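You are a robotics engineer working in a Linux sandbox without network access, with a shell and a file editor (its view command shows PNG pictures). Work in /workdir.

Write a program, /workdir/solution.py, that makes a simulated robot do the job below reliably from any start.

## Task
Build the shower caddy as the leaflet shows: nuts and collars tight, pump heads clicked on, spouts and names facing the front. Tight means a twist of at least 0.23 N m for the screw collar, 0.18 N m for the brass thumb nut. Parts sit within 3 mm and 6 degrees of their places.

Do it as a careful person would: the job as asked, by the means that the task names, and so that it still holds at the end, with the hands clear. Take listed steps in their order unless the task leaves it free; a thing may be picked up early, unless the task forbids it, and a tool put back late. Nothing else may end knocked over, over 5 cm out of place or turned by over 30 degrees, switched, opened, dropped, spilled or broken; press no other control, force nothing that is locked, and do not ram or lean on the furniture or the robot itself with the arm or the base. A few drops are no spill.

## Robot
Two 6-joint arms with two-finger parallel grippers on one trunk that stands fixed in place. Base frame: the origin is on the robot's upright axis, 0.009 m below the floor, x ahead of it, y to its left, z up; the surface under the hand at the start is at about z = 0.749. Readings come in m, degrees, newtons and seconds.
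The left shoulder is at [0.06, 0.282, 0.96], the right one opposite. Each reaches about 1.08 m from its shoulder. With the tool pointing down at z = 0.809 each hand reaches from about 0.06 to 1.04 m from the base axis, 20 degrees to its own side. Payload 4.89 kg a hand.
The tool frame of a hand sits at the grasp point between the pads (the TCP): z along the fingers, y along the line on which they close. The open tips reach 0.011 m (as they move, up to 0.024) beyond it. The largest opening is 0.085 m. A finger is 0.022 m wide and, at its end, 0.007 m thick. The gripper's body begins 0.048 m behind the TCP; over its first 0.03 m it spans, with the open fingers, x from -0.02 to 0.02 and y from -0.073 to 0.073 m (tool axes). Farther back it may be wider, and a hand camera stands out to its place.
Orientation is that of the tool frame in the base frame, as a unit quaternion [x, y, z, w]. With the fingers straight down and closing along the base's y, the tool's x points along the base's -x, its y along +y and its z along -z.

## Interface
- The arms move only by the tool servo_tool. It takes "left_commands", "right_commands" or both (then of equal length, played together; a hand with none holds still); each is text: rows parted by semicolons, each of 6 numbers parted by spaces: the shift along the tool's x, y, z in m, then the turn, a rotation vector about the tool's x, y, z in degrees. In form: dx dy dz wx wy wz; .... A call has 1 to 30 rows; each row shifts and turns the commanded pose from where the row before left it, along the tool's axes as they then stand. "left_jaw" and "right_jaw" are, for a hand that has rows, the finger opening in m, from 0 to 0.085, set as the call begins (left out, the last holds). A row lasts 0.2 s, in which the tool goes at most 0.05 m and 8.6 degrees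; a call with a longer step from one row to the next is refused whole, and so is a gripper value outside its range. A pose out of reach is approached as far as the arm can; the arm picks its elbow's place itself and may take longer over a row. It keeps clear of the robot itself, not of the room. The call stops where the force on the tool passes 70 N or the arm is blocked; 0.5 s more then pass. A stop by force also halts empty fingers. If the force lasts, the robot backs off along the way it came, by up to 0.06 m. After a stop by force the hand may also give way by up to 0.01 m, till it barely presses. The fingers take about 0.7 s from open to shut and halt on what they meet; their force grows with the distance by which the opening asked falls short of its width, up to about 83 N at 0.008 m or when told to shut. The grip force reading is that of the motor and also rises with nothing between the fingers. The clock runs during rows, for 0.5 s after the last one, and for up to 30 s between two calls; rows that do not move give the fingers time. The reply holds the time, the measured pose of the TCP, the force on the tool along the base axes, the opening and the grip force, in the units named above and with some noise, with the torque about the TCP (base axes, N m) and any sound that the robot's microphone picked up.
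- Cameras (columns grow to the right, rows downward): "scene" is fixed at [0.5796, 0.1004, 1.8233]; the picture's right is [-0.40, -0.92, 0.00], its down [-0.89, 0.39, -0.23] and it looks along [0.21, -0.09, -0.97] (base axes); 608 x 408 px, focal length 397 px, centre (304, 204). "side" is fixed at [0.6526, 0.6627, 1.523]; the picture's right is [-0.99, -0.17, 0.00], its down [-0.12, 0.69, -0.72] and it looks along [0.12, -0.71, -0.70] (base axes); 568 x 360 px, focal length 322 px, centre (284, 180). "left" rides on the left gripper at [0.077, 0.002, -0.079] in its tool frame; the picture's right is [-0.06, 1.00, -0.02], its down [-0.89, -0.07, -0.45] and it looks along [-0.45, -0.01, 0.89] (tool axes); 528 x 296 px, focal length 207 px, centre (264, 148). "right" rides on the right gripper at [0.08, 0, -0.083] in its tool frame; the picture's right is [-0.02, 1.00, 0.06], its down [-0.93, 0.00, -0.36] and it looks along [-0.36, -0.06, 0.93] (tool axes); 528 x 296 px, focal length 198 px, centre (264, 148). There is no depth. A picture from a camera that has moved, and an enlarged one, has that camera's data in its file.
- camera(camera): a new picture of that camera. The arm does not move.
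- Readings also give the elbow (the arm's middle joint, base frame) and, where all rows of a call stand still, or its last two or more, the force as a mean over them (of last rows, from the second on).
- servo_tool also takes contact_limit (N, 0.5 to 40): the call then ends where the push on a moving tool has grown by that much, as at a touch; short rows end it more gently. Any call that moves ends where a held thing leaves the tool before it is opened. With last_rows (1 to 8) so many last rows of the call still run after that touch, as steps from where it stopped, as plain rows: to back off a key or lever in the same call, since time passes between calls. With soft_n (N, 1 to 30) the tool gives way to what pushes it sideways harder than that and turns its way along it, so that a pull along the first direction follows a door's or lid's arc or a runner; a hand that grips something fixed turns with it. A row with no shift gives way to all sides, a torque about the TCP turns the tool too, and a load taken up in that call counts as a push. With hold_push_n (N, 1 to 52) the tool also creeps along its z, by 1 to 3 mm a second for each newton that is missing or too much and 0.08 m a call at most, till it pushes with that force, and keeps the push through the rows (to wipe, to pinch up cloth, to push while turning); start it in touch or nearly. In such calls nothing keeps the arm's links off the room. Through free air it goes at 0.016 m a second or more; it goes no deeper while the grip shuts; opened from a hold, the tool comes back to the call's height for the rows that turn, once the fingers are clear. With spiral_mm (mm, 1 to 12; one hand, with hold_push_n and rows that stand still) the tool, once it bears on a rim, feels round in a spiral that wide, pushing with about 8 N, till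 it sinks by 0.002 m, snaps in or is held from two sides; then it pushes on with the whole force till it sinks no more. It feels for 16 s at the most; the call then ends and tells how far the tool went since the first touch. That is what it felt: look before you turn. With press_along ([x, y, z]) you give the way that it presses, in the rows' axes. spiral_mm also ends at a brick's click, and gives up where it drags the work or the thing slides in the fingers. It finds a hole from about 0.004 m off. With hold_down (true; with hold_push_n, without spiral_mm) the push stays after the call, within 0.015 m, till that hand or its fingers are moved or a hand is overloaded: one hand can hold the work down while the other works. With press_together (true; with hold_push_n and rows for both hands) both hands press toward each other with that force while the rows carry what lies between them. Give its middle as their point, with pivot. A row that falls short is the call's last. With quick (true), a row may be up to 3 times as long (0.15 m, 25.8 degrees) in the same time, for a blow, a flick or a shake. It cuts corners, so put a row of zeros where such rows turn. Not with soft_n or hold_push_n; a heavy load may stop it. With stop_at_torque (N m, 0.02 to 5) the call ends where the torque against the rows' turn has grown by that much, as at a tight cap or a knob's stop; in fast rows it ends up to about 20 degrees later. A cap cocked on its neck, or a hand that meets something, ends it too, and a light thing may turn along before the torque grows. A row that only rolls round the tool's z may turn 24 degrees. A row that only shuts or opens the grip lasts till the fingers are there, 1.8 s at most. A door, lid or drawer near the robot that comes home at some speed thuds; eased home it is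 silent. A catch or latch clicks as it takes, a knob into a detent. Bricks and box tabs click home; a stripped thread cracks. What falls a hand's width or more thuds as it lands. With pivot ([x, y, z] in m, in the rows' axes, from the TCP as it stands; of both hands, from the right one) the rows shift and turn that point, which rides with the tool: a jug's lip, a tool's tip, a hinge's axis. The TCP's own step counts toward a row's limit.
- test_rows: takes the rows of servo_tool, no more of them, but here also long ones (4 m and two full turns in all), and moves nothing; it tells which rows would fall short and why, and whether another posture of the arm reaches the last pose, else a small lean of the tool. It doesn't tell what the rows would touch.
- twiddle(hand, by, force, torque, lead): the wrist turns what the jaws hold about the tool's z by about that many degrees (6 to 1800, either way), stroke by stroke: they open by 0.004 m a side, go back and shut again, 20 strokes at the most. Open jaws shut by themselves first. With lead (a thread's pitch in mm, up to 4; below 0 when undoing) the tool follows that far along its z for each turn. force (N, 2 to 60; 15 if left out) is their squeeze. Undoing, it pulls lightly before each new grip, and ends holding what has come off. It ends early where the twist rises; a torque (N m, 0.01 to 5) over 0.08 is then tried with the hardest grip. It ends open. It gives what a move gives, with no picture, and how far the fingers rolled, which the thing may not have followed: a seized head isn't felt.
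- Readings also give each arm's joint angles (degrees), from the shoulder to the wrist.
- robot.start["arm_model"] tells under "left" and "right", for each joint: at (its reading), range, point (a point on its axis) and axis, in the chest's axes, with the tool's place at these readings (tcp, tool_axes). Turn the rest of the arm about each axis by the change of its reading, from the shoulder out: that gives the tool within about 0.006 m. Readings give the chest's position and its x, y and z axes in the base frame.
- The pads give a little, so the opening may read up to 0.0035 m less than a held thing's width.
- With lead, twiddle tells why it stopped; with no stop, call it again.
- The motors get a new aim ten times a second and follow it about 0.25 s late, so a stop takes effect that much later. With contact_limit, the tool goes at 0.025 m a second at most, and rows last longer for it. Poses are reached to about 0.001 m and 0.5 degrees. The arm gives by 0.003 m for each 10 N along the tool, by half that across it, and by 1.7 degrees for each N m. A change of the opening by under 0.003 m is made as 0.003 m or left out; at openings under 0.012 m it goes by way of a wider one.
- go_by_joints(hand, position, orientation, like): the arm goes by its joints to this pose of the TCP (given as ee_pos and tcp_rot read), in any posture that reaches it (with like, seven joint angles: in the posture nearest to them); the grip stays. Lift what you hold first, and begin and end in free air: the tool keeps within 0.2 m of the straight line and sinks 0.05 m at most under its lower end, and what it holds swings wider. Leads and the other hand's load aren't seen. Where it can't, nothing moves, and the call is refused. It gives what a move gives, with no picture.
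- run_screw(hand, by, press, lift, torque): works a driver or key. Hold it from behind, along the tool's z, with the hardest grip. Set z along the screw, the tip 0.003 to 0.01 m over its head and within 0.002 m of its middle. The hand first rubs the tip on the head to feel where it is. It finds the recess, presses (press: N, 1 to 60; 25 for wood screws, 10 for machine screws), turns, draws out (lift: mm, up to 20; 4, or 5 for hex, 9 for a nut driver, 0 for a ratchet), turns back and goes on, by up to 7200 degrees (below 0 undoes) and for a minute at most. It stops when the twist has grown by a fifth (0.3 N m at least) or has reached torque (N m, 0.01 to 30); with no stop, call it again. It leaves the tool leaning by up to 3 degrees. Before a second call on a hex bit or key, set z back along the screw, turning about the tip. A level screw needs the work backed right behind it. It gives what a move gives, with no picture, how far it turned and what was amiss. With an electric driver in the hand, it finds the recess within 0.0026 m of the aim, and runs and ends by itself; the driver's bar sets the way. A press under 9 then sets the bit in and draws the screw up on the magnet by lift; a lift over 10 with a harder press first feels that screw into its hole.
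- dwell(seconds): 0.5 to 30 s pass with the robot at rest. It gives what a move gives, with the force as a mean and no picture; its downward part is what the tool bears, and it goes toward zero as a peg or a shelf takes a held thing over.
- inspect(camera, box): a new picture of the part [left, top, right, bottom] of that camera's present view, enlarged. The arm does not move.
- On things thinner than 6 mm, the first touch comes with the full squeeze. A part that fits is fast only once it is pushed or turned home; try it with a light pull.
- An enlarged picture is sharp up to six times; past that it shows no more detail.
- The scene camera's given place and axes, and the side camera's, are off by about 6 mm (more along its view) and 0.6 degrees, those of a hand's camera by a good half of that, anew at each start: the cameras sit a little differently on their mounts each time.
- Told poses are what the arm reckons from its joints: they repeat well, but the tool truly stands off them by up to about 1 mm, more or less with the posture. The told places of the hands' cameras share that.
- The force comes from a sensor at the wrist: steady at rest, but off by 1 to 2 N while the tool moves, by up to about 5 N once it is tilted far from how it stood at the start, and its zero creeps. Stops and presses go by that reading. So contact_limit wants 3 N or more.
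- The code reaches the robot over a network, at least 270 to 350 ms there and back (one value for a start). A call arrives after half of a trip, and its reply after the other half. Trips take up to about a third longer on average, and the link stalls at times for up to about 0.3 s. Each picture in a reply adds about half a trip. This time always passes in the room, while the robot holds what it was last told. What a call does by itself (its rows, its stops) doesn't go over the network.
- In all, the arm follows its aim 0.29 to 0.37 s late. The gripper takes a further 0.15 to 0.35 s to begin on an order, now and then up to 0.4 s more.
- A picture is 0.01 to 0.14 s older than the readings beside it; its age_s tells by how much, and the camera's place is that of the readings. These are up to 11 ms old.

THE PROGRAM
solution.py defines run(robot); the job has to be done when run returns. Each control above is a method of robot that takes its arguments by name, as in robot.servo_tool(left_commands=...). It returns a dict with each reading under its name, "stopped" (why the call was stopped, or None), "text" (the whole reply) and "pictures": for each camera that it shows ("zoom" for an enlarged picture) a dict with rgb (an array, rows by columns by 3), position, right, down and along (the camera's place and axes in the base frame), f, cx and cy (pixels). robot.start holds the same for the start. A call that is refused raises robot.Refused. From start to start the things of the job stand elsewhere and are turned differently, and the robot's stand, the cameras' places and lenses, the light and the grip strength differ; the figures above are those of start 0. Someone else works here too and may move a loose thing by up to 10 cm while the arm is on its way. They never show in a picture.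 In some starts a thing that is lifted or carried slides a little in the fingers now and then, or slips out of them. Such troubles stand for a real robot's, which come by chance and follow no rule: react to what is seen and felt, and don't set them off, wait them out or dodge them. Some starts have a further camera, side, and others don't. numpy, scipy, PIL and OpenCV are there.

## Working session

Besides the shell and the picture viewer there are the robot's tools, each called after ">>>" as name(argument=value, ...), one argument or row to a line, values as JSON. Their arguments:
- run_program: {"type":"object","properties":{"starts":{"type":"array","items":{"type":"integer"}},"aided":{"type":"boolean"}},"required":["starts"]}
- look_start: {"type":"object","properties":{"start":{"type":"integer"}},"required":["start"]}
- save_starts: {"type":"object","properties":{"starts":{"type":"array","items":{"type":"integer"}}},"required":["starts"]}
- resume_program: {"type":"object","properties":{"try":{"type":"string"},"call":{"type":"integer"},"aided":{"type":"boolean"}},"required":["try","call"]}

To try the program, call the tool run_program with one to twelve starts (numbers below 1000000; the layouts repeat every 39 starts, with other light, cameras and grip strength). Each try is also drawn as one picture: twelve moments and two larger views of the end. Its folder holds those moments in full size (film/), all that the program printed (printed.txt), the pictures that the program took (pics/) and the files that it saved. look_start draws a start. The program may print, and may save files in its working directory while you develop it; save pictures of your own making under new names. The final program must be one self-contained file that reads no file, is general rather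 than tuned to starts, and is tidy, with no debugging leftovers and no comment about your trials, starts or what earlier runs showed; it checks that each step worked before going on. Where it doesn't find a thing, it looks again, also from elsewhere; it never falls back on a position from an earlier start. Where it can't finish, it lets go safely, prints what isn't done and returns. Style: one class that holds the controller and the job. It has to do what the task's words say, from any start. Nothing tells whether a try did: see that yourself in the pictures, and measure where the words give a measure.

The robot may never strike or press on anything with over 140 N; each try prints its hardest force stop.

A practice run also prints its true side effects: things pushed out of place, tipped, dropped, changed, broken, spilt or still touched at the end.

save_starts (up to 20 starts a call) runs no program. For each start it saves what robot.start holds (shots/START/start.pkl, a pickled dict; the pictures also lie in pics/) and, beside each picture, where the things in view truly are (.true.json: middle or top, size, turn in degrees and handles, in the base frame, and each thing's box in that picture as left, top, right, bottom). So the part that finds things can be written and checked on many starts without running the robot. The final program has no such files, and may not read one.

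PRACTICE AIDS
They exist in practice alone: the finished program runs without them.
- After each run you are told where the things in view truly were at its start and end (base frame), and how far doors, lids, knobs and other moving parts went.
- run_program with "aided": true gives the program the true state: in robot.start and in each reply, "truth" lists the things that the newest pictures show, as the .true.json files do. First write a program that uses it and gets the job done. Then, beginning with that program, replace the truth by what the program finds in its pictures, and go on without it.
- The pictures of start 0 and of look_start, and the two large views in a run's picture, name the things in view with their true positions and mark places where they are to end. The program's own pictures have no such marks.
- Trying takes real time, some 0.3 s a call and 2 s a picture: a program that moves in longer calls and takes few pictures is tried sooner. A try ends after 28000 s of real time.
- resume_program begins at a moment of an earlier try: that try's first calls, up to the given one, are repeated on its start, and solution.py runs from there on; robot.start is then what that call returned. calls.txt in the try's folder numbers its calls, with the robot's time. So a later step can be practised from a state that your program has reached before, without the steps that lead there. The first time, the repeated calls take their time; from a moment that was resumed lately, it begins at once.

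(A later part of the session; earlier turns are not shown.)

```bash
cd /workdir; sed -n 190,532p src/f_move.py
```

```text
        return None

    # ------------------------------------------------------------ taking and placing

    def hover(self, hand, home, opening, thing, reach):
        """Brings the open hand to a pose over a thing and measures the thing on arriving."""
        poses = self.vantages(hand, reachable(hand, home), opening, thing, thing.pose)
        self.travel(hand, poses[0], opening)
        self.fit(self.look_from(hand, poses, self.visible(thing), reach + 3), thing, reach)

    def reach_for(self, thing, plan):
        home = moved(self.gripping(thing.pose, plan.pick.pose, plan.pick.width), np.clip(thing.radius, 40, 135) * Z)
        self.hover(plan.hand, home, plan.pick.width + thing.slack, thing, 14)

    def take(self, thing, plan):
        """Grips the thing that the hand hovers over."""
        hand, width, doubt = plan.hand, plan.pick.width, thing.astray * (5 if thing.name in self.LONG else 2)
        goal = moved(self.gripping(thing.pose, plan.pick.pose, width), -doubt * Z)
        above = moved(goal, (self.tool(hand)[2, 3] - goal[2, 3]) * Z)
        self.lead(hand, straight(self.tool(hand), reachable(hand, above))
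                  + eased(reachable(hand, above), moved(goal, 20 * Z)))
        if self.feel(hand, goal, 6, 4) and self.tool(hand)[2, 3] > goal[2, 3] + doubt + 2.5:
            self.missed(thing, "the fingers met something beside it")
        if thing.name in self.LONG:
            self.fit([self.close_up(hand, self.visible(thing), 5)], thing, 3)
        asked = width - np.clip(thing.kind.force / self.strength + 0.5, 4, 12)
        self.jaws(hand, asked)
        if not -4.5 < self.gap(hand) - width < 2.5 or self.gap(hand) < 1.5 < width / 2:
            self.missed(thing, "it is not between the fingers")
        squeeze = np.clip(self.gap(hand) - asked, 3, 8) if asked > 0 else 8
        self.strength = self.reading[f"{hand}_gripper_force"] / squeeze
        offset = inverse(self.tool(hand)) @ thing.pose
        nominal = inverse(plan.pick.pose)
        offset = moved(inverse(plan.place.pose), apply(offset - nominal, plan.pick.point) * (1, 0, 1))
        self.held = Record(thing=thing, hand=hand, offset=offset, point=plan.place.point, width=width,
                           origin=self.tool(hand) @ offset, misses=[])

    def missed(self, thing, reason):
        if thing.astray:
            self.lose(thing, thing.pose)
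        raise RuntimeError(f"the {thing.name} was not gripped: {reason}")

    def carry(self, pose):
        self.travel(self.held.hand, pose @ inverse(self.held.offset))
        self.held.thing.pose = self.in_hand()

    def in_hand(self):
        return self.tool(self.held.hand) @ self.held.offset

    def dropped(self):
        thing = self.held.thing
        self.lose(thing, self.in_hand())
        self.held = None
        raise RuntimeError(f"the {thing.name} has slipped out of the fingers")

    def check_grip(self, view):
        """Measures how the held thing sits in the fingers."""
        held, thing, tool = self.held, self.held.thing, self.tool(self.held.hand)
        give = min(self.gap(held.hand) / held.width, 1) if thing.name == "bottle" else 1
        squash = tool @ np.diag([1, give, 1, 1]) @ inverse(tool)
        pose, closing = squash @ self.in_hand(), tool[:3, 1]
        axes = np.array([np.cross(closing, pose[:3, 2]), closing, pose[:3, 2]]).T
        pivot, screens = apply(pose, held.point), self.screens(thing, pose)
        clear, found = refine([view], thing, pose, (0.7, 0.4, 0.3, 0.2, 0.7, 1), axes, pivot, screens)
        edge_on = thing.name == "name" and abs(unit(pivot - view.pose[:3, 3]) @ pose[:3, 1]) < 0.35
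        if clear < 0.7 and not edge_on:
            widest = 44 if thing.astray and thing.name == "bottle" else 12
            swung = moved(pose, turn=np.outer(np.arange(-widest, widest + 1, 2), closing), pivot=pivot)
            sunk = np.vstack([moved(swung, -depth * Z) for depth in np.arange(0, thing.corners[:, 2].max() / 9, 4)])
            _, guess = sweep(view, thing, sunk, 7, axes[:, 0], view.blockers + screens)
            better, slid = refine([view], thing, guess, (1, 1, 1, 0.3, 2, 3), axes, pivot, screens)
            needed = max(clear + 0.1 + 0.12 * length(turn_between(pose, slid)) / widest, 0.5)
            if better > needed and length(apply(slid, held.point) - pivot + 5 * Z) < 13:
                clear, found = better, slid
        if clear > 0.3:
            held.offset = inverse(squash @ tool) @ found
        elif self.gap(held.hand) < held.width - 3.5:
            self.dropped()

    def put_down(self, pose):
        """Stands the held thing on the table, or back in its rack."""
        hand, thing = self.held.hand, self.held.thing
        entry = thing.kind.entry * self.scale if pose[2, 3] > self.table + 3 and pose[2, 2] > 0.9 else 0
        self.carry(moved(pose, (entry + 10) * Z))
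        view = self.close_up(hand, apply(self.in_hand(), thing.corners), 15)
        self.check_grip(view)
        if self.racked(thing, pose):
            _, pose = refine([view], self.new_thing("groove"), pose, (0.01, 1.5, 0.01, 0.01, 0.01, 1), pose[:3, :3],
                             others=[(thing.shape, self.in_hand()), *self.screens(thing, pose)[:-1]])
            if not self.seek(pose):
                return self.put_down(*self.clearings(thing, frame([self.table * Z], heading(pose) * Z), pose[:2, 3]))
        else:
            self.steer(hand, moved(pose, (entry + 4) * Z) @ inverse(self.held.offset))
            self.feel(hand, moved(pose, -Z) @ inverse(self.held.offset), 3)
        thing.pose, thing.astray = pose, pose[2, 2] < 0.99
        self.let_go(hand, 40)

    def line_up(self, step):
        """Carries the held thing over its seat and measures both there."""
        hand, thing, host = self.held.hand, self.held.thing, self.host(step)
        # A bottle also has to clear the tray, which stands higher than the rim of its pocket.
        above = moved(self.seat(step), (thing.kind.entry * self.scale + (19 if thing.name == "bottle" else 10)) * Z)
        poses = self.vantages(hand, above @ inverse(self.held.offset), self.gap(hand), host, host.pose)
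        self.travel(hand, poses[0])
        mouth = apply(moved(above, -32 * Z), thing.corners * (1, 1, 0))
        views = self.look_from(hand, poses, np.vstack([mouth, apply(above, thing.corners)]), 14)
        self.check_grip(views[0])
        for view in views:
            view.blockers.append((thing.shape, view.tool @ self.held.offset))
        views = [view for view in views
                 if len(seen_edges(view, host.shape, host.pose, view.blockers + self.screens(host, host.pose))) > 60]
        if views:
            self.fit(views, host, 6)

    def lower(self, hand, goal, kind):
        """Lowers the held thing until it is borne, not just rubbed. Returns whether it is in its seat then."""
        target, push = moved(goal, -Z), kind.push
        for _ in range(5):
            before = self.tool(hand)[2, 3]
            self.feel(hand, target, push, 2 if kind.entry < 50 else 4)
            above = self.tool(hand)[2, 3] - goal[2, 3]
            if above < kind.seated:
                return True
            if push > kind.push and before - self.tool(hand)[2, 3] < 1.5:
                break
            target, push = moved(self.tool(hand), -(above + 1) * Z), kind.push + 4
        return False

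    def spiral(self, hand, goal, kind):
        """Lets the hand feel round with the held thing pressed on. Returns whether it is in its seat then."""
        self.play({hand: [STILL] * 2}, hold_push_n=8, spiral_mm=2, press_along=(-self.tool(hand)[2, :3]).tolist())
        return self.tool(hand)[2, 3] - goal[2, 3] < kind.seated

    def seek(self, seat):
        """Lowers the held thing into a seat. Where it catches, it is lifted and tried at the likeliest spot left.

        A spot is two shifts and the shift of the thing's ends by a turn, each in units of its play.
        """
        held, hand, kind = self.held, self.held.hand, self.held.thing.kind
        goal, turns, axes = seat @ inverse(held.offset), 2.4 * (kind.doubt[2] > 0), seat[:3, :2]
        units = kind.play * np.array([1, 1, np.degrees(1 / held.thing.corners[:, 0].max())])
        spots = np.moveaxis(np.mgrid[-4.8:5:0.4, -4.8:5:0.4, -turns:turns + 0.1:0.4], 0, -1)
        self.steer(hand, moved(goal, (kind.entry * self.scale + 3) * Z))
        aim, held.thing.pose = goal, seat
        for _ in range(10):
            if self.lower(hand, aim, kind) or held.thing.name == "plate" and self.spiral(hand, aim, kind):
                return True
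            held.misses.append(self.tool(hand))
            chance = np.exp(-0.5 * length(spots / (kind.doubt + 1e-9)) ** 2)
            for tool in held.misses:
                tried = (*(tool @ held.offset - seat)[:3, 3] @ axes, turn_between(goal, tool)[2] * (turns > 0))
                chance *= 1 - 0.9 * np.exp(-length(spots - tried / units) ** 4)
            *shift, turn = units * spots.reshape(-1, 3)[ndimage.gaussian_filter(chance, 1.3).argmax()]
            aim, height = moved(goal, axes @ shift, turn * Z, seat[:3, 3]), self.tool(hand)[2, 3] - goal[2, 3]
            self.lead(hand, [moved(self.tool(hand), 2 * Z), moved(aim, (height + 2) * Z)])
        return False

    def insert(self, step):
        """Sets the held thing into its seat, lets go and looks whether it is there."""
        hand, thing = self.held.hand, self.held.thing
        # A plate that has caught on a stud hangs askew in the fingers and has to be taken anew.
        for _ in range(1 if thing.name == "plate" else 3):
            self.line_up(step)
            if self.seek(self.seat(step)):
                break
        else:
            raise RuntimeError(f"the {thing.name} does not go in")
        thing.pose, thing.seat, thing.astray = self.seat(step), step, False
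        if thing.name == "head" and self.press(hand):
            self.fasten(thing)
        self.let_go(hand, 40)
        self.confirm(hand, thing)

    def host(self, step):
        """The thing that guides a step's part into its seat."""
        place = apply(self.base.pose, self.scale * step.place)
        return min((thing for thing in self.known(step.host) if thing.seat or thing is self.base),
                   key=lambda thing: length(thing.pose[:2, 3] - place[:2]))

    def seat(self, step):
        """The pose in which a step's part is let go."""
        pose, host = self.base.pose @ frame(self.scale * step.place), self.host(step)
        if host is not self.base:
            pose[:3, 3] = apply(host.pose, self.scale * (step.place - host.seat.place))
        return pose

    def confirm(self, hand, thing):
        """Checks by sight that a thing sits where it is meant to; if not, it counts as loose again."""
        meant, step = thing.pose, thing.seat
        try:
            view = self.locate(hand, thing, 5)
            if thing.name == "name":
                thing.pose = self.lettered(view, thing)
            off = apply(thing.pose, thing.middle) - apply(meant, thing.middle)
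            turn = turn_between(meant, thing.pose) * (1, 1, thing.kind.sides < ROUND and thing.name != "head")
            if length(off * (1, 1, 0.6)) > 3 or length(turn) > 4.5:
                raise RuntimeError(f"the {thing.name} sits askew")
        except RuntimeError:
            thing.seat, thing.astray = (step, False) if thing.fast else (None, True)
            raise

    # ------------------------------------------------------------ screwing and pressing

    def fast_pose(self, thing):
        """Where a seated thing is once it is screwed or pressed home."""
        return moved(self.seat(thing.seat), -thing.seat.sink * self.scale * Z)

    def fasten(self, thing):
        thing.pose, thing.fast, self.snapped = self.fast_pose(thing), True, False

    def stroke_plan(self, thing):
        """The hand, and the tool poses 10 degrees apart, of the handiest clockwise stroke round a thing."""
        charts, turns, choices = self.charts(thing), about(Z, -10 * np.arange(72)), []
        for grasp in self.grasps[thing.name]:
            for hand in HANDS if grasp.closing == 0 and grasp.hold is thing.kind.grips[0] else ():
                tools = turns @ grasp.pose
                placed = self.fast_pose(thing) @ tools
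                costs = strain(hand, placed, grasp.width + self.RELEASE, charts, 30)
                runs, count = ndimage.label(np.isfinite(costs))
                choices += [(np.mean(costs[runs == run]) + grasp.cost + 900 / np.sum(runs == run), hand, grasp,
                             tools[runs == run][:31]) for run in range(1, count + 1) if np.sum(runs == run) > 3]
        if not choices:
            raise RuntimeError(f"no hand can turn the {thing.name}")
        return min(choices, key=lambda choice: choice[0])[1:]

    def swing(self, hand, axis, angle, pace, sink=0.0):
        """Poses that take a hand clockwise round an upright axis."""
        shares = np.linspace(0, 1, int(abs(angle) / pace) + 2)[:, None]
        return list(moved(self.tool(hand), -sink * shares * Z, -angle * shares * Z, axis)[1:])

    def tighten(self, hand, axis, jaw, torque, angle):
        """Grips anew and turns bit by bit, by the angle at most. Returns whether the twist has passed the torque."""
        self.play({hand: [STILL] * 3}, self.gap(hand) + self.RELEASE)
        slack, twists = self.twist(hand), [0.0]
        self.jaws(hand, jaw)
        for count in range(int(angle / 3)):
            self.lead(hand, self.swing(hand, axis, 3, 2))
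            twists.append(self.twist(hand) - slack)
            # The readings scatter: the fewer of them are taken together, the wider is the margin.
            if (np.mean(twists[-4:]) > torque + 0.04 or min(twists[-2:]) > torque + 0.07
                    or twists[-1] > torque + 0.22 and twists[-2] > 0.1):
                return True
            if count > 3 and max(twists) < 0.05:
                break
        return False

    def screw(self, thing):
        """Runs a nut or collar down its thread stroke by stroke and tightens it."""
        step = thing.seat
        hand, grasp, arc = self.stroke_plan(thing)
        opening, span, pitch = grasp.width + self.RELEASE, 10 * (len(arc) - 1), step.pitch / 360
        facing = heading(self.base.pose) * Z
        self.hover(hand, frame(thing.pose[:3, 3] + 30 * Z, facing) @ arc[0], opening, thing, 5)
        axis = thing.pose[:3, 3]
        first, depth = frame(axis, facing) @ arc[0], axis[2] - self.fast_pose(thing)[2, 3]

        def swung():
            return (heading(first @ inverse(self.tool(hand))) + 20) % 360 - 20

        sunk, squeeze, firmness, tight = 0.0, np.clip(25 / self.strength, 3.5, 8), 26, False
        self.steer(hand, moved(first, 12 * Z))
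        self.feel(hand, first, 8, 4)
        for count in range(int(1.7 * step.sink / pitch / span) + 4):
            # A leaning hand may not feel the thread's end in a fast stroke, so from there on it also tries slowly.
            snug = grasp.tilt and sunk == depth and count % 3 == 1
            if not snug:
                stroke = moved(np.array(self.swing(hand, axis, span, 8.4 if grasp.tilt else 23, pitch * span)), -Z)
                snug = self.lead(hand, [self.tool(hand)] * 2 + list(stroke), jaw=grasp.width - squeeze,
                                 stop_at_torque=0.12 + 0.006 * abs(grasp.tilt))
                squeeze = np.clip(squeeze * firmness / max(self.reading[f"{hand}_gripper_force"], 10), 3, 9)
            if snug and span - swung() > 30:
                before = swung()
                tight = self.tighten(hand, axis, grasp.width - squeeze, step.torque, min(span - before, 45))
                firmness *= 1.3 if swung() - before > 25 else 1
            if tight or firmness > 60:
                break
            sunk = min(sunk + pitch * swung(), depth)
            back = [self.tool(hand)] * 2 + self.swing(hand, axis, -swung(), 14 if grasp.tilt else 25)
            self.lead(hand, back + [moved(first, -sunk * Z)], jaw=opening, quick=True)
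        self.let_go(hand, 30)
        thing.pose = moved(thing.pose, -(depth if tight else sunk) * Z)
        self.locate(hand, thing, 5)
        self.follow_caddy(hand, axis)
        if not tight or thing.pose[2, 3] > self.fast_pose(thing)[2, 3] + 2.8:
            raise RuntimeError(f"the {thing.name} does not get tight")
        self.fasten(thing)

    def follow_caddy(self, hand, pivot):
        """Looks from higher up whether the caddy has turned along."""
        landmark = self.landmark()
        above = frame(apply(landmark.pose, landmark.middle) * (1, 1, 0) + (0, 0, self.table + 260))
        self.travel(hand, reachable(hand, above @ about(Y, -10) @ DOWN))
        self.find_caddy([self.close_up(hand, self.visible(landmark), 40)], pivot)

    def press(self, hand):
        """Presses straight down until a snap has been heard, then eases off. Returns whether it has."""
        start, rest = self.tool(hand), self.force(hand)[2]
        for _ in range(14):
            load, drift = self.force(hand)[2] - rest, (self.tool(hand) - start)[:3, 3]
            if self.snapped or load > 57 or drift[2] < -20:
                break
            shift = -drift * (1, 1, 0) - np.clip(0.3 * (60 - load), 3.5, 9) * Z
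            self.lead(hand, straight(self.tool(hand), moved(self.tool(hand), shift), 4))
        for _ in range(6):
            load = self.force(hand)[2] - rest
            if load > 4:
                self.lead(hand, straight(self.tool(hand), moved(self.tool(hand), 0.42 * load * Z), 8))
        return self.snapped

    def click_on(self, thing):
        """Presses a head that stands on its stem down with the shut fingertips."""
        top = thing.corners[:, 2].max() * Z
        ways = self.options(POINT, thing.pose @ frame(top - 20 * Z), self.charts(thing, *self.known("pump")), 0)
        plan = pair(ways, ways)
        if not plan:
            raise RuntimeError("no hand can press the head")
        on_top = frame(top) @ plan.pick.pose
        self.hover(plan.hand, moved(thing.pose @ on_top, 30 * Z), 0, thing, 5)
        self.steer(plan.hand, moved(thing.pose @ on_top, 6 * Z))
        self.feel(plan.hand, moved(thing.pose @ on_top, -6 * Z), 4)
        snapped = self.press(plan.hand)
        self.steer(plan.hand, moved(self.tool(plan.hand), 30 * Z))
        if not snapped:
            raise RuntimeError("the head does not click on")
        self.fasten(thing)
        self.confirm(plan.hand, thing)

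    def off_front(self, head):
        return wrap(heading(head.pose) - heading(self.base.pose))

    def swivel(self, head):
        """Turns the spout of a head that is clicked on to the front."""
        picks = such(self.picks(head, *self.known("pump")), lambda grasp: grasp.hold is head.kind.grips[0])
        plan = pair(picks, picks)
        if not plan:
            raise RuntimeError("no hand can turn the head")
        self.reach_for(head, plan)
        self.take(head, plan)
        self.held, angle = None, self.off_front(head)
        self.lead(plan.hand, self.swing(plan.hand, head.pose[:3, 3], angle, 2))
        head.pose = head.pose @ about(Z, -angle)
        self.let_go(plan.hand, 40)
        self.confirm(plan.hand, head)
```

```bash
cd /workdir; sed -n 1,58p src/e_look.py; sed -n 179,187p src/e_look.py; sed -n 264,384p src/e_look.py
```

```text
# ---------------------------------------------------------------- the job

class CaddyBuilder:
    """Finds the kit, brings the base within reach and puts the parts on in the leaflet's order."""

    APPROACH, RELEASE = 14, 8
    TRIES = 6
    COLOURS = ("green", "orange", "pink")
    MOVABLE = ("tray", "bottle", "nut", "collar", "head")
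    LONG = ("tray", "plate")
    PARK = ((420, 600, 1100), 0, 0)
    LOOKOUTS = (((660, 170, 1080), 0, -8), ((780, 480, 1050), -50, -5), ((520, 520, 1100), -15, 0))

    def __init__(self, robot):
        self.robot = robot
        self.reading, self.tools, self.snapped = None, {}, False
        self.note(robot.start)
        self.lens = {camera: robot.start["pictures"][camera] for camera in ("scene", *HANDS)}
        self.mount = {hand: inverse(self.tool(hand)) @ camera_pose(self.lens[hand]) for hand in HANDS}
        self.fix = {camera: np.eye(4) for camera in self.lens}
        self.cast, self.wood = {}, None
        self.scale = 1.0
        self.table = 740.0
        self.floor = np.full(MAP_SIZE, self.table, np.float32)
        self.things = []
        self.base = None
        self.held = None
        self.lost = []
        self.strength = 7.0
        self.grasps = {}
        self.steps = leaflet(self.COLOURS)

    # ------------------------------------------------------------ readings and pictures

    def note(self, reply):
        self.reading = reply
        self.snapped |= any("heard" in line and "snap" in line for line in reply["text"].splitlines())
        for hand in HANDS:
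            turn = np.degrees(Rotation.from_quat(reply[f"{hand}_tcp_rot"]).as_rotvec())
            self.tools[hand] = frame(1000 * np.array(reply[f"{hand}_ee_pos"]), turn)

    def tool(self, hand):
        return self.tools[hand]

    def gap(self, hand):
        return 1000 * self.reading[f"{hand}_finger_gap"]

    def force(self, hand):
        return np.array(self.reading[f"{hand}_contact_force"])

    def twist(self, hand):
        return self.reading[f"{hand}_wrist_torque"][2]

    def enlarge(self, camera, box):
        return self.robot.inspect(camera=camera, box=[int(edge) for edge in box])["pictures"]["zoom"]

    def settle(self, views, thing, pose, reach=6, swing=4, depth=0.25, others=()):
        """Searches one or two views near a pose, then fits the thing to all views. Returns support and pose."""
        turns = [0] if thing.kind.sides == ROUND and abs(pose[2, 2]) > 0.9 else np.linspace(-swing, swing, 3 + swing)
        poses = moved(pose, turn=np.outer(turns, Z), pivot=apply(pose, thing.middle))
        starts = [sweep(view, thing, poses, reach, others=[*view.blockers, *others])[1] for view in views[:2]]
        tilt = 3 if thing.astray or thing.name == "pump" and not thing.seat else 0.1
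        return max((refine(views, thing, start, (3, 3, depth, tilt, tilt, 3), others=others)
                    for start in starts + [pose] * (len(views) > 1)), key=lambda fit: fit[0])

    def adopt(self, thing, pose):
        """Adds a thing to the known ones. A tray that is all but flat on the table stands on it."""
        if thing.name == "tray" and abs(pose[2, 3] - self.table) < 3 and pose[2, 2] > 0.997:
            pose, thing.astray = frame((*pose[:2, 3], self.table), heading(pose) * Z), False
        thing.pose = pose
        self.things.append(thing)

    def screens(self, thing, pose, near=170):
        """The shapes and poses of what stands near enough to hide the thing."""
        slot = [(np.array(block(60, 18, 0, 8 * self.scale) + hollow(60, 2.6, 1, 8)), pose)]
        around = [(other.shape, other.pose) for other in self.others(thing, self.held and self.held.thing)
                  if length((other.pose - pose)[:2, 3]) < near + other.radius]
        return around + slot * self.racked(thing, pose)

    def racked(self, thing, pose):
        """Whether this is a name plate that stands in its wooden rack."""
        return bool(thing.name == "name" and not thing.seat and pose[2, 2] > 0.9 and 3 < pose[2, 3] - self.table < 9)

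    def fit(self, views, thing, reach):
        """Measures a thing that should be within reach of where it is thought to be."""
        depth = 0.25 if len(views) < 2 else 0.6 if thing.name == "tray" and not thing.astray else 2
        freedom = (depth, self.screens(thing, thing.pose))
        swing = 16 if thing.name == "head" and thing.seat else 4
        clear, pose = self.settle(views, thing, thing.pose, reach, swing, *freedom)
        if clear < 0.6:
            wider = self.settle(views, thing, thing.pose, 22, 16, *freedom)
            clear, pose = wider if wider[0] > max(clear + 0.12, 0.5) else (clear, pose)
        if thing is self.base or thing is self.landmark():
            # A view that shows little of the caddy fits many poses; the one that is known comes first.
            known = refine(views, thing, thing.pose, (1.5, 1.5, depth, 0.1, 0.1, 0.7), others=freedom[1])
            clear, pose = known if known[0] > clear - 0.05 else (clear, pose)
        shifted = (thing.name in self.LONG and thing is not self.landmark()
                   and weakest(views, thing, pose, self.screens(thing, pose)) < 0.15)
        if clear < 0.35 or shifted:
            if not thing.seat and thing is not self.base:
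                self.lose(thing, thing.pose)
            raise RuntimeError(f"the {thing.name} is not where it should be")
        self.correct(thing, pose)
        if len(views) > 1 and thing.kind.stands == (0,) and not thing.seat and not thing.astray:
            self.level(thing)

    def level(self, thing):
        """Brings the table, and what lies loose on it, nearer to the height at which a thing is seen to stand."""
        shift = 0.3 * np.clip(thing.pose[2, 3] - self.table, -3, 3)
        self.table += shift
        self.floor += shift
        for other in self.others(thing, self.base):
            other.pose = moved(other.pose, shift * Z * (not other.seat))

    def lose(self, thing, pose):
        """Forgets a thing, but for where it last was."""
        if thing is self.base:
            thing.pose = frame((*pose[:2, 3], self.table), heading(pose) * Z)
        else:
            self.things = self.others(thing)
            self.lost = [*self.lost[-2:], Record(name=thing.name, pose=thing.pose, spot=(*pose[:2, 3], self.table))]

    def correct(self, thing, pose):
        """Notes a thing's pose. With the base or the lock plate on it, the whole caddy shifts and turns."""
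        if thing is self.base or thing is self.landmark():
            was = thing.pose
            shift, turn = (pose - was)[:3, 3] * (1, 1, 0), wrap(heading(pose) - heading(was)) * Z
            for other in self.things:
                if other.seat or other is self.base:
                    other.pose = moved(other.pose, shift, turn, was[:3, 3])
        thing.pose = pose

    def landmark(self):
        """The part by which the caddy is best seen from above."""
        return next((plate for plate in self.known("plate") if plate.seat), self.base)

    def find_caddy(self, views, pivot):
        """Measures the caddy, which may have been shifted or have turned about the pivot."""
        landmark, fits = self.landmark(), []
        for swing, reach in ((0, 4), (50, 14), (30, 110)):
            poses = moved(landmark.pose, turn=np.outer(np.arange(-swing, swing + 1, 2), Z), pivot=pivot)
            fits.append(self.settle(views, landmark, sweep(views[0], landmark, poses, reach)[1], 8, 2))
        clear, pose = max(fits, key=lambda fit: fit[0])
        if clear < 0.3:
            raise RuntimeError("the caddy is not to be seen")
        self.correct(landmark, pose)

    def look_from(self, hand, poses, points, margin):
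        """Close-ups of the points from each pose, the last one first. The hand stands at the first pose."""
        views = [self.close_up(hand, points, margin)]
        for pose in poses[1:]:
            self.steer(hand, pose)
            views.insert(0, self.close_up(hand, points, margin))
        return views

    def peer_at(self, thing, pose, height, turns=(0, -60, 60)):
        """Close-ups of where a thing would be in this pose, from where least of it is hidden."""
        middle, choices = apply(pose, thing.middle), []
        for hand in HANDS:
            clearance = self.clearance(hand, 85, 12)
            for turn, (tilt, rise) in itertools.product(turns, ((10, 0), (35, 0), (25, 90))):
                aim = frame(middle, turn * Z) @ about(Y, 10 - tilt) @ frame((height + rise + thing.radius) * Z)
                home = reachable(hand, aim @ about(Y, -10) @ DOWN)
                home = reachable(hand, moved(home, max(20 - clearance(home), 0) * Z))
                effort = length((home - aim)[:3, 3]) + rise + tilt + abs(turn) / 2 - np.sign(middle[1]) * HANDS[hand]
                if clearance(home) > 10 and abs(posture(hand, home).spin) < FULL_SPIN - 10:
                    choices.append((self.outlook(hand, home, 85, thing, pose) / (150 + effort), hand, home))
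        if not choices:
            raise RuntimeError(f"no hand can look at the {thing.name}")
        _, hand, home = max(choices, key=lambda choice: choice[0])
        poses = self.vantages(hand, home, 85, thing, pose)
        self.travel(hand, poses[0], 85)
        return self.look_from(hand, poses, apply(pose, thing.corners), 22)

    def locate(self, hand, thing, reach):
        """Measures a thing from where the hand is and from beside that. Returns the first picture."""
        poses = self.vantages(hand, self.tool(hand), self.gap(hand), thing, thing.pose)[::-1]
        views = self.look_from(hand, poses, self.visible(thing), reach + 3)[::-1]
        self.fit(views, thing, reach)
        return views[0]

    def visible(self, thing):
        """The corners of a thing, less those that are sunk in a bottle or a rack."""
        low = 95 * self.scale if thing.name == "pump" and thing.pose[2, 2] > 0.9 else 0
        return apply(thing.pose, thing.corners[thing.corners[:, 2] >= low])
```

```bash
cd /workdir; cat src/b_parts.py; cat dev/t62.py; cat dev/mk.sh
```

```text
# ---------------------------------------------------------------- the kit, at its nominal size

COLUMNS = (-70, 0, 70)
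POSTS = (-126, 126)
ROW, TRAY_ROW, NAME_ROW = 28, -25.1, -58.1

SHAPES = {
    "base": block(142, 66, 0, 6)
    + block(103.35, 21.3, 6, 12, y=TRAY_ROW) + hollow(101.2, 19.15, 6, 12, y=TRAY_ROW)
    + sum((block(27.35, 27.35, 6, 18, x, ROW) + hollow(24.95, 24.95, 6, 18, x, ROW)
           + block(29.2, 5.2, 6, 14, x, NAME_ROW) + hollow(26.9, 2.95, 6, 14, x, NAME_ROW) for x in COLUMNS), [])
    + sum((turned([(6, 7), (106, 7), (106, 3), (130, 3)], x, ROW) for x in POSTS), []),
    "tray": block(100, 18, 0, 18, r=6) + hollow(98, 16, 2, 18, r=4),
    "bottle": turned([(0, 6.6), (2, 8.6), (89.6, 8.6), (93.9, 7.5), (97.1, 4.4), (98.2, 0.1)], a=15.5, b=15.5)
    + turned([(98.2, 12), (121.6, 12), (122.6, 11)]) + bore(8.5, 60, 122.6),
    "plate": block(138, 21, 0, 6) + sum((bore(13.35, 0, 6, x) for x in COLUMNS), [])
    + sum((bore(3.42, 0, 6, x) for x in POSTS), []),
    "nut": turned([(0, 7), (5, 7), (5, 11.7), (6, 12.7), (14, 12.7), (15, 11.7)]) + bore(3.2, 0, 15),
    "pump": turned([(0, 2.5), (65, 2.5), (77, 7.5), (101.5, 7.5), (101.5, 10), (103.5, 10), (103.5, 11.6),
                    (105.5, 11.6), (105.5, 6.5), (121, 6.5), (123, 5), (123, 3.5), (139, 3.5), (140, 2.5)]),
    "collar": turned([(0, 15), (1, 16), (14.6, 16), (15.6, 15)]) + bore(7.2, 12, 15.6)
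    + turned([(0, 13), (12, 13)], sign=-2),
    "head": turned([(0, 10.5), (9, 10.5), (17, 11.6), (19.5, 10.9)]) + block(3.7, 17.5, 13, 17.6, y=-25.7),
    "name": block(26, 2, 0, 28),
    "caddy": block(142, 66, 0, 34) + block(96, 26, 34, 176, y=ROW) + block(139, 13, 34, 130, y=ROW),
    "groove": block(70, 18, -6, 8) + hollow(70, 2.8, 0.01, 8),
    "rack": block(90, 18, 101, 111) + block(5, 18, 8, 101, x=85) + block(5, 18, 8, 101, x=-85)
    + block(90, 28, 0, 8),
}


def grip(point, closing, width, room, cost=0, flip=0, roll=0, tilt=50):
    """A pinch at a point, along each closing direction, that may reach `room` past it and lean by up to `tilt`.

    With flip 180 it comes from below; with roll 90 it closes on the thing's top and bottom.
    """
    return Record(point=np.array(point, float), closing=np.atleast_1d(closing), width=width, room=room,
                  cost=cost, flip=flip, roll=roll, tilts=range(-tilt, tilt + 1, 5))


def sideways(point, closing, width, room, roll=0):
    """The same pinch from either side, for a thing that has fallen over."""
    return [grip(point, closing, width, room, 40, flip, roll) for flip in (90, -90)]


def kind(colour, sides, grips=(), force=60, entry=0, seated=5, play=0.55, doubt=(1.5, 1.5, 0), push=4, stands=(0,),
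         lies=()):
    """What is known of a kind of part.

    sides: in how many turns it looks the same; entry: how far above its seat it meets its guide; seated: below what
    height it is in; play: its clearance there; doubt: by how many times the play its aim may be off along x and y and,
    at its ends, by a turn; stands: heights at which it may stand at first; lies: turns into which it may fall.
    """
    return Record(colour=colour, sides=sides, grips=grips, force=force, entry=entry, seated=seated, play=play,
                  doubt=np.array(doubt), push=push, stands=stands, lies=lies)


ROUND = 36
ANY, LEVEL = range(0, 180, 10), (-20, 0, 20)
KINDS = {
    "base": kind("light", 1, [grip((0, -1.45, 9.5), 90, 9, 2.7)]
                 + [grip((x, ROW, 95), range(0, 180, 20), 14, 12) for x in POSTS], force=200, entry=40),
    "caddy": kind("light", 1),
    "plate": kind("light", 2, [grip((x, 0, 3.5), 90, 42, 2.8, abs(x) / 6) for x in (0, -35, 35, -70, 70)]
                  + [grip((x, 0, 3.5), 0, 43.3, 2.8, 200, tilt=5) for x in (-35, 35)],
                  entry=24, doubt=(1.5, 1.5, 1), stands=(12, 0)),
    "tray": kind("light", 2, [grip((x, 0, 16), 90, 36, 3.2, abs(x) / 6) for x in (0, -40, 40)]
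                 + [grip((0, 0, 12), 90, 36, 8, 15)] + [grip((0, y, 15), 90, 2, 4, 150) for y in (-17, 17)]
                 + [grip((x, 0, 16), 0, 2, 9, 250, tilt=20) for x in (-99, 99)],
                 force=28, entry=6, seated=2.8, play=0.8, doubt=(1.8, 1.3, 1)),
    "rack": kind("wood", 2),
    "groove": kind("wood", 2),
    "bottle": kind(None, 4, [grip((0, 0, z), flats, 24, 9, 2 * (z - 113) + cost) for z in (113, 118)
                             for flats, cost in (((0, 90), 0), ((30, 60, 120, 150), 6))]
                   + sideways((0, 0, 70), (0, 90), 48.2, 10) + sideways((0, 0, 25), (0, 90), 48.2, 10),
                   force=45, entry=12, seated=8.5, play=0.8, doubt=(1.5, 1.5, 1), lies=(90 * X,)),
    "pump": kind("light", ROUND, [grip((0, 0, 114), ANY, 13, 7), grip((0, 0, 132), ANY, 7, 7, 25)]
                 + sideways((0, 0, 35), LEVEL, 5, 4) + sideways((0, 0, 84), LEVEL, 15, 6)
                 + sideways((0, 0, 118), LEVEL, 13, 6),
                 entry=104, seated=12, play=1.5, push=10, stands=(10,), lies=(85 * X,)),
    "name": kind(None, 1, [grip((0, 0, 22), 0, 52, 6), grip((0, 0, 25), 0, 52, 4, 5)]
                 + [grip((x, 0, 22), 90, 4, 7, 25 + abs(x)) for x in (0, -15, 15)]
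                 + [hold for z in (5, 14, 23) for hold in sideways((0, 0, z), 0, 52, 1.3)]
                 + [hold for x in (-15, 0, 15) for hold in sideways((x, 0, 14), 0, 28, 1.3, roll=90)],
                 force=35, entry=8, seated=3.5, play=0.8, doubt=(0.8, 2.2, 0.5), stands=(6, 0), lies=(90 * X, -90 * X)),
    "head": kind("dark", 1, [grip((0, 0, 12), (-11.25, 11.25), 24, 8)]
                 + [grip((0, -15.8, 15.5), 90, 54.8, 3.5 + 4 * (not flip), 20, flip=flip) for flip in (0, 180)]
                 + sideways((0, -15.8, 15.5), 90, 54.8, 4)
                 + [grip((0, y, 9.75), 0, 19.5, 3, 60 + y, flip, roll=90) for y in (0, 7) for flip in (0, 180)],
                 entry=4, seated=2.8, lies=(180 * Y, 21 * X, 90 * Y, -90 * Y)),
    "collar": kind("dark", ROUND, [grip((0, 0, 8), ANY, 31.6, 6.5, flip=flip) for flip in (0, 180)]
                   + sideways((0, 0, 8), LEVEL, 31.6, 8) + sideways((0, 0, 7.8), 0, 15.6, 2, roll=90),
                   entry=38, lies=(180 * X, 90 * X)),
    "nut": kind("brass", ROUND, [grip((0, 0, 10), ANY, 24.8, 8.3), grip((0, 0, 10), ANY, 24.8, 4, flip=180)]
                + sideways((0, 0, 10), LEVEL, 24.8, 8) + sideways((0, 0, 7.5), 0, 15, 2, roll=90),
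                entry=12, lies=(180 * X, 90 * X, 46 * X)),
}
APRON = np.array(block(160, 70, 0, 300, y=-60) + block(110, 100, 0, 300, y=-100))  # the hand's room at the names
POINT = Record(name="point", kind=kind(None, 1, [grip((0, 0, 0), ANY, 0, 0.01)]), shape=np.array(block(1, 1, -1, 0)))


def leaflet(colours):
    """The steps in their order. place: where in the base's frame the part is let go; host: what guides it there;
    sink: how far it is then screwed or pressed down."""
    def step(name, place, host, colour=None, sink=0, pitch=0, torque=0):
        return Record(name=name, colour=colour, place=np.array(place, float), host=host, sink=sink, pitch=pitch,
                      torque=torque)

    return [step("tray", (0, TRAY_ROW, 6), "base"),
            *(step("bottle", (x, ROW, 6), "base", colour) for x, colour in zip(COLUMNS, colours)),
            step("plate", (0, ROW, 106), "base"),
            *(step("nut", (x, ROW, 118), "plate", sink=6, pitch=1, torque=0.18) for x in POSTS),
            *(step("pump", (x, ROW, 25.5), "bottle") for x in COLUMNS),
            *(step("collar", (x, ROW, 127.6), "pump", sink=6, pitch=3, torque=0.23) for x in COLUMNS),
            *(step("head", (x, ROW, 162), "pump", sink=6.5) for x in COLUMNS),
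            *(step("name", (x, NAME_ROW, 6), "base", colour) for x, colour in zip(COLUMNS, colours))]
from ld import *
import multiprocessing as mp
def best(c,vs,t,m,sg):
    F=[refine(vs,t,moved(m,turn=m[:3,:3]@np.array(a,float),pivot=apply(m,12*Z)),sg,m[:3,:3],apply(m,12*Z),others=c.screens(t,m)) for a in [(0,0,0),(5,0,0),(-5,0,0),(0,5,0),(0,-5,0),(5,5,0),(5,-5,0),(0,0,6),(0,0,-6)]]
    cl,p=max(F,key=lambda f:f[0]); return round(cl,2),turn_between(np.eye(4),inverse(m)@p).round(1),(inverse(m)@p)[:3,3].round(1)
def job(a):
    r,ns,g,tilt,fz,gf=a; vs=[moment(r,n) for n in ns]; c=vs[-1][0]; vs=[v for _,v in vs]
    t=min((t for t in c.known('head') if t.seat),key=lambda t:length(t.pose[:2,3]-vs[0].tool[:2,3]))
    e=best(c,vs,t,t.pose,(3,3,3,6,6,6)); c,v=moment(r,g)
    return r,g,tilt,fz,gf,t.fast,'held',*best(c,[v],c.held.thing,c.in_hand(),(.4,.7,.5,5,5,5))[:2],'end',*e
if __name__=='__main__':
    J=[]
    for d in (d for p in sys.argv[1:] for d in sorted(glob.glob('../runs/%s_*'%p))):
        A=list(open(d+'/log.txt')); L=[l for l in A if '   . ' not in l]
        for i,l in enumerate(L):
            if 'HOVER' in l: tilt=int(re.search(r'tilt (\S+)',l)[1])
            if ' grip head' in l: g=int(re.search(r'#(\d+)',l)[1]); k=A.index(l)
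            if ' fit head' in l and 'SEEK True' in L[i-1]:
                M=[x for x in A[k:A.index(l)] if '   . ' in x]
                J.append((d.split('/')[-1].replace('start',''),eval(re.findall(r'\[[^[]*\]',l)[-1]),g,tilt,max(float(re.search(r'F \[(.*?)\]',x)[1].split()[2]) for x in M),re.search(r'gap \S+ (\S+)',M[0])[1]))
    R=mp.Pool(2).map(job,J); pickle.dump(R,open('/tmp/t62.pkl','wb')); T=np.array([length(r[-2][:2]) for r in R]); print(len(R),np.percentile(T,[50,80,90,95]),'mean',np.mean([r[-2] for r in R],0),'held mean/sd',np.mean([r[8] for r in R],0),np.std([r[8] for r in R],0))
    for r,t in zip(R,T):
        if t>3 or length(r[8])>5: print(*r)
#!/bin/bash
# dev build: solution.py = src + harness (+ optional extra line)
cd /workdir; cat src/*.py dev/harness.py > solution.py; echo "$1" >> solution.py; python3 -m py_compile solution.py
```

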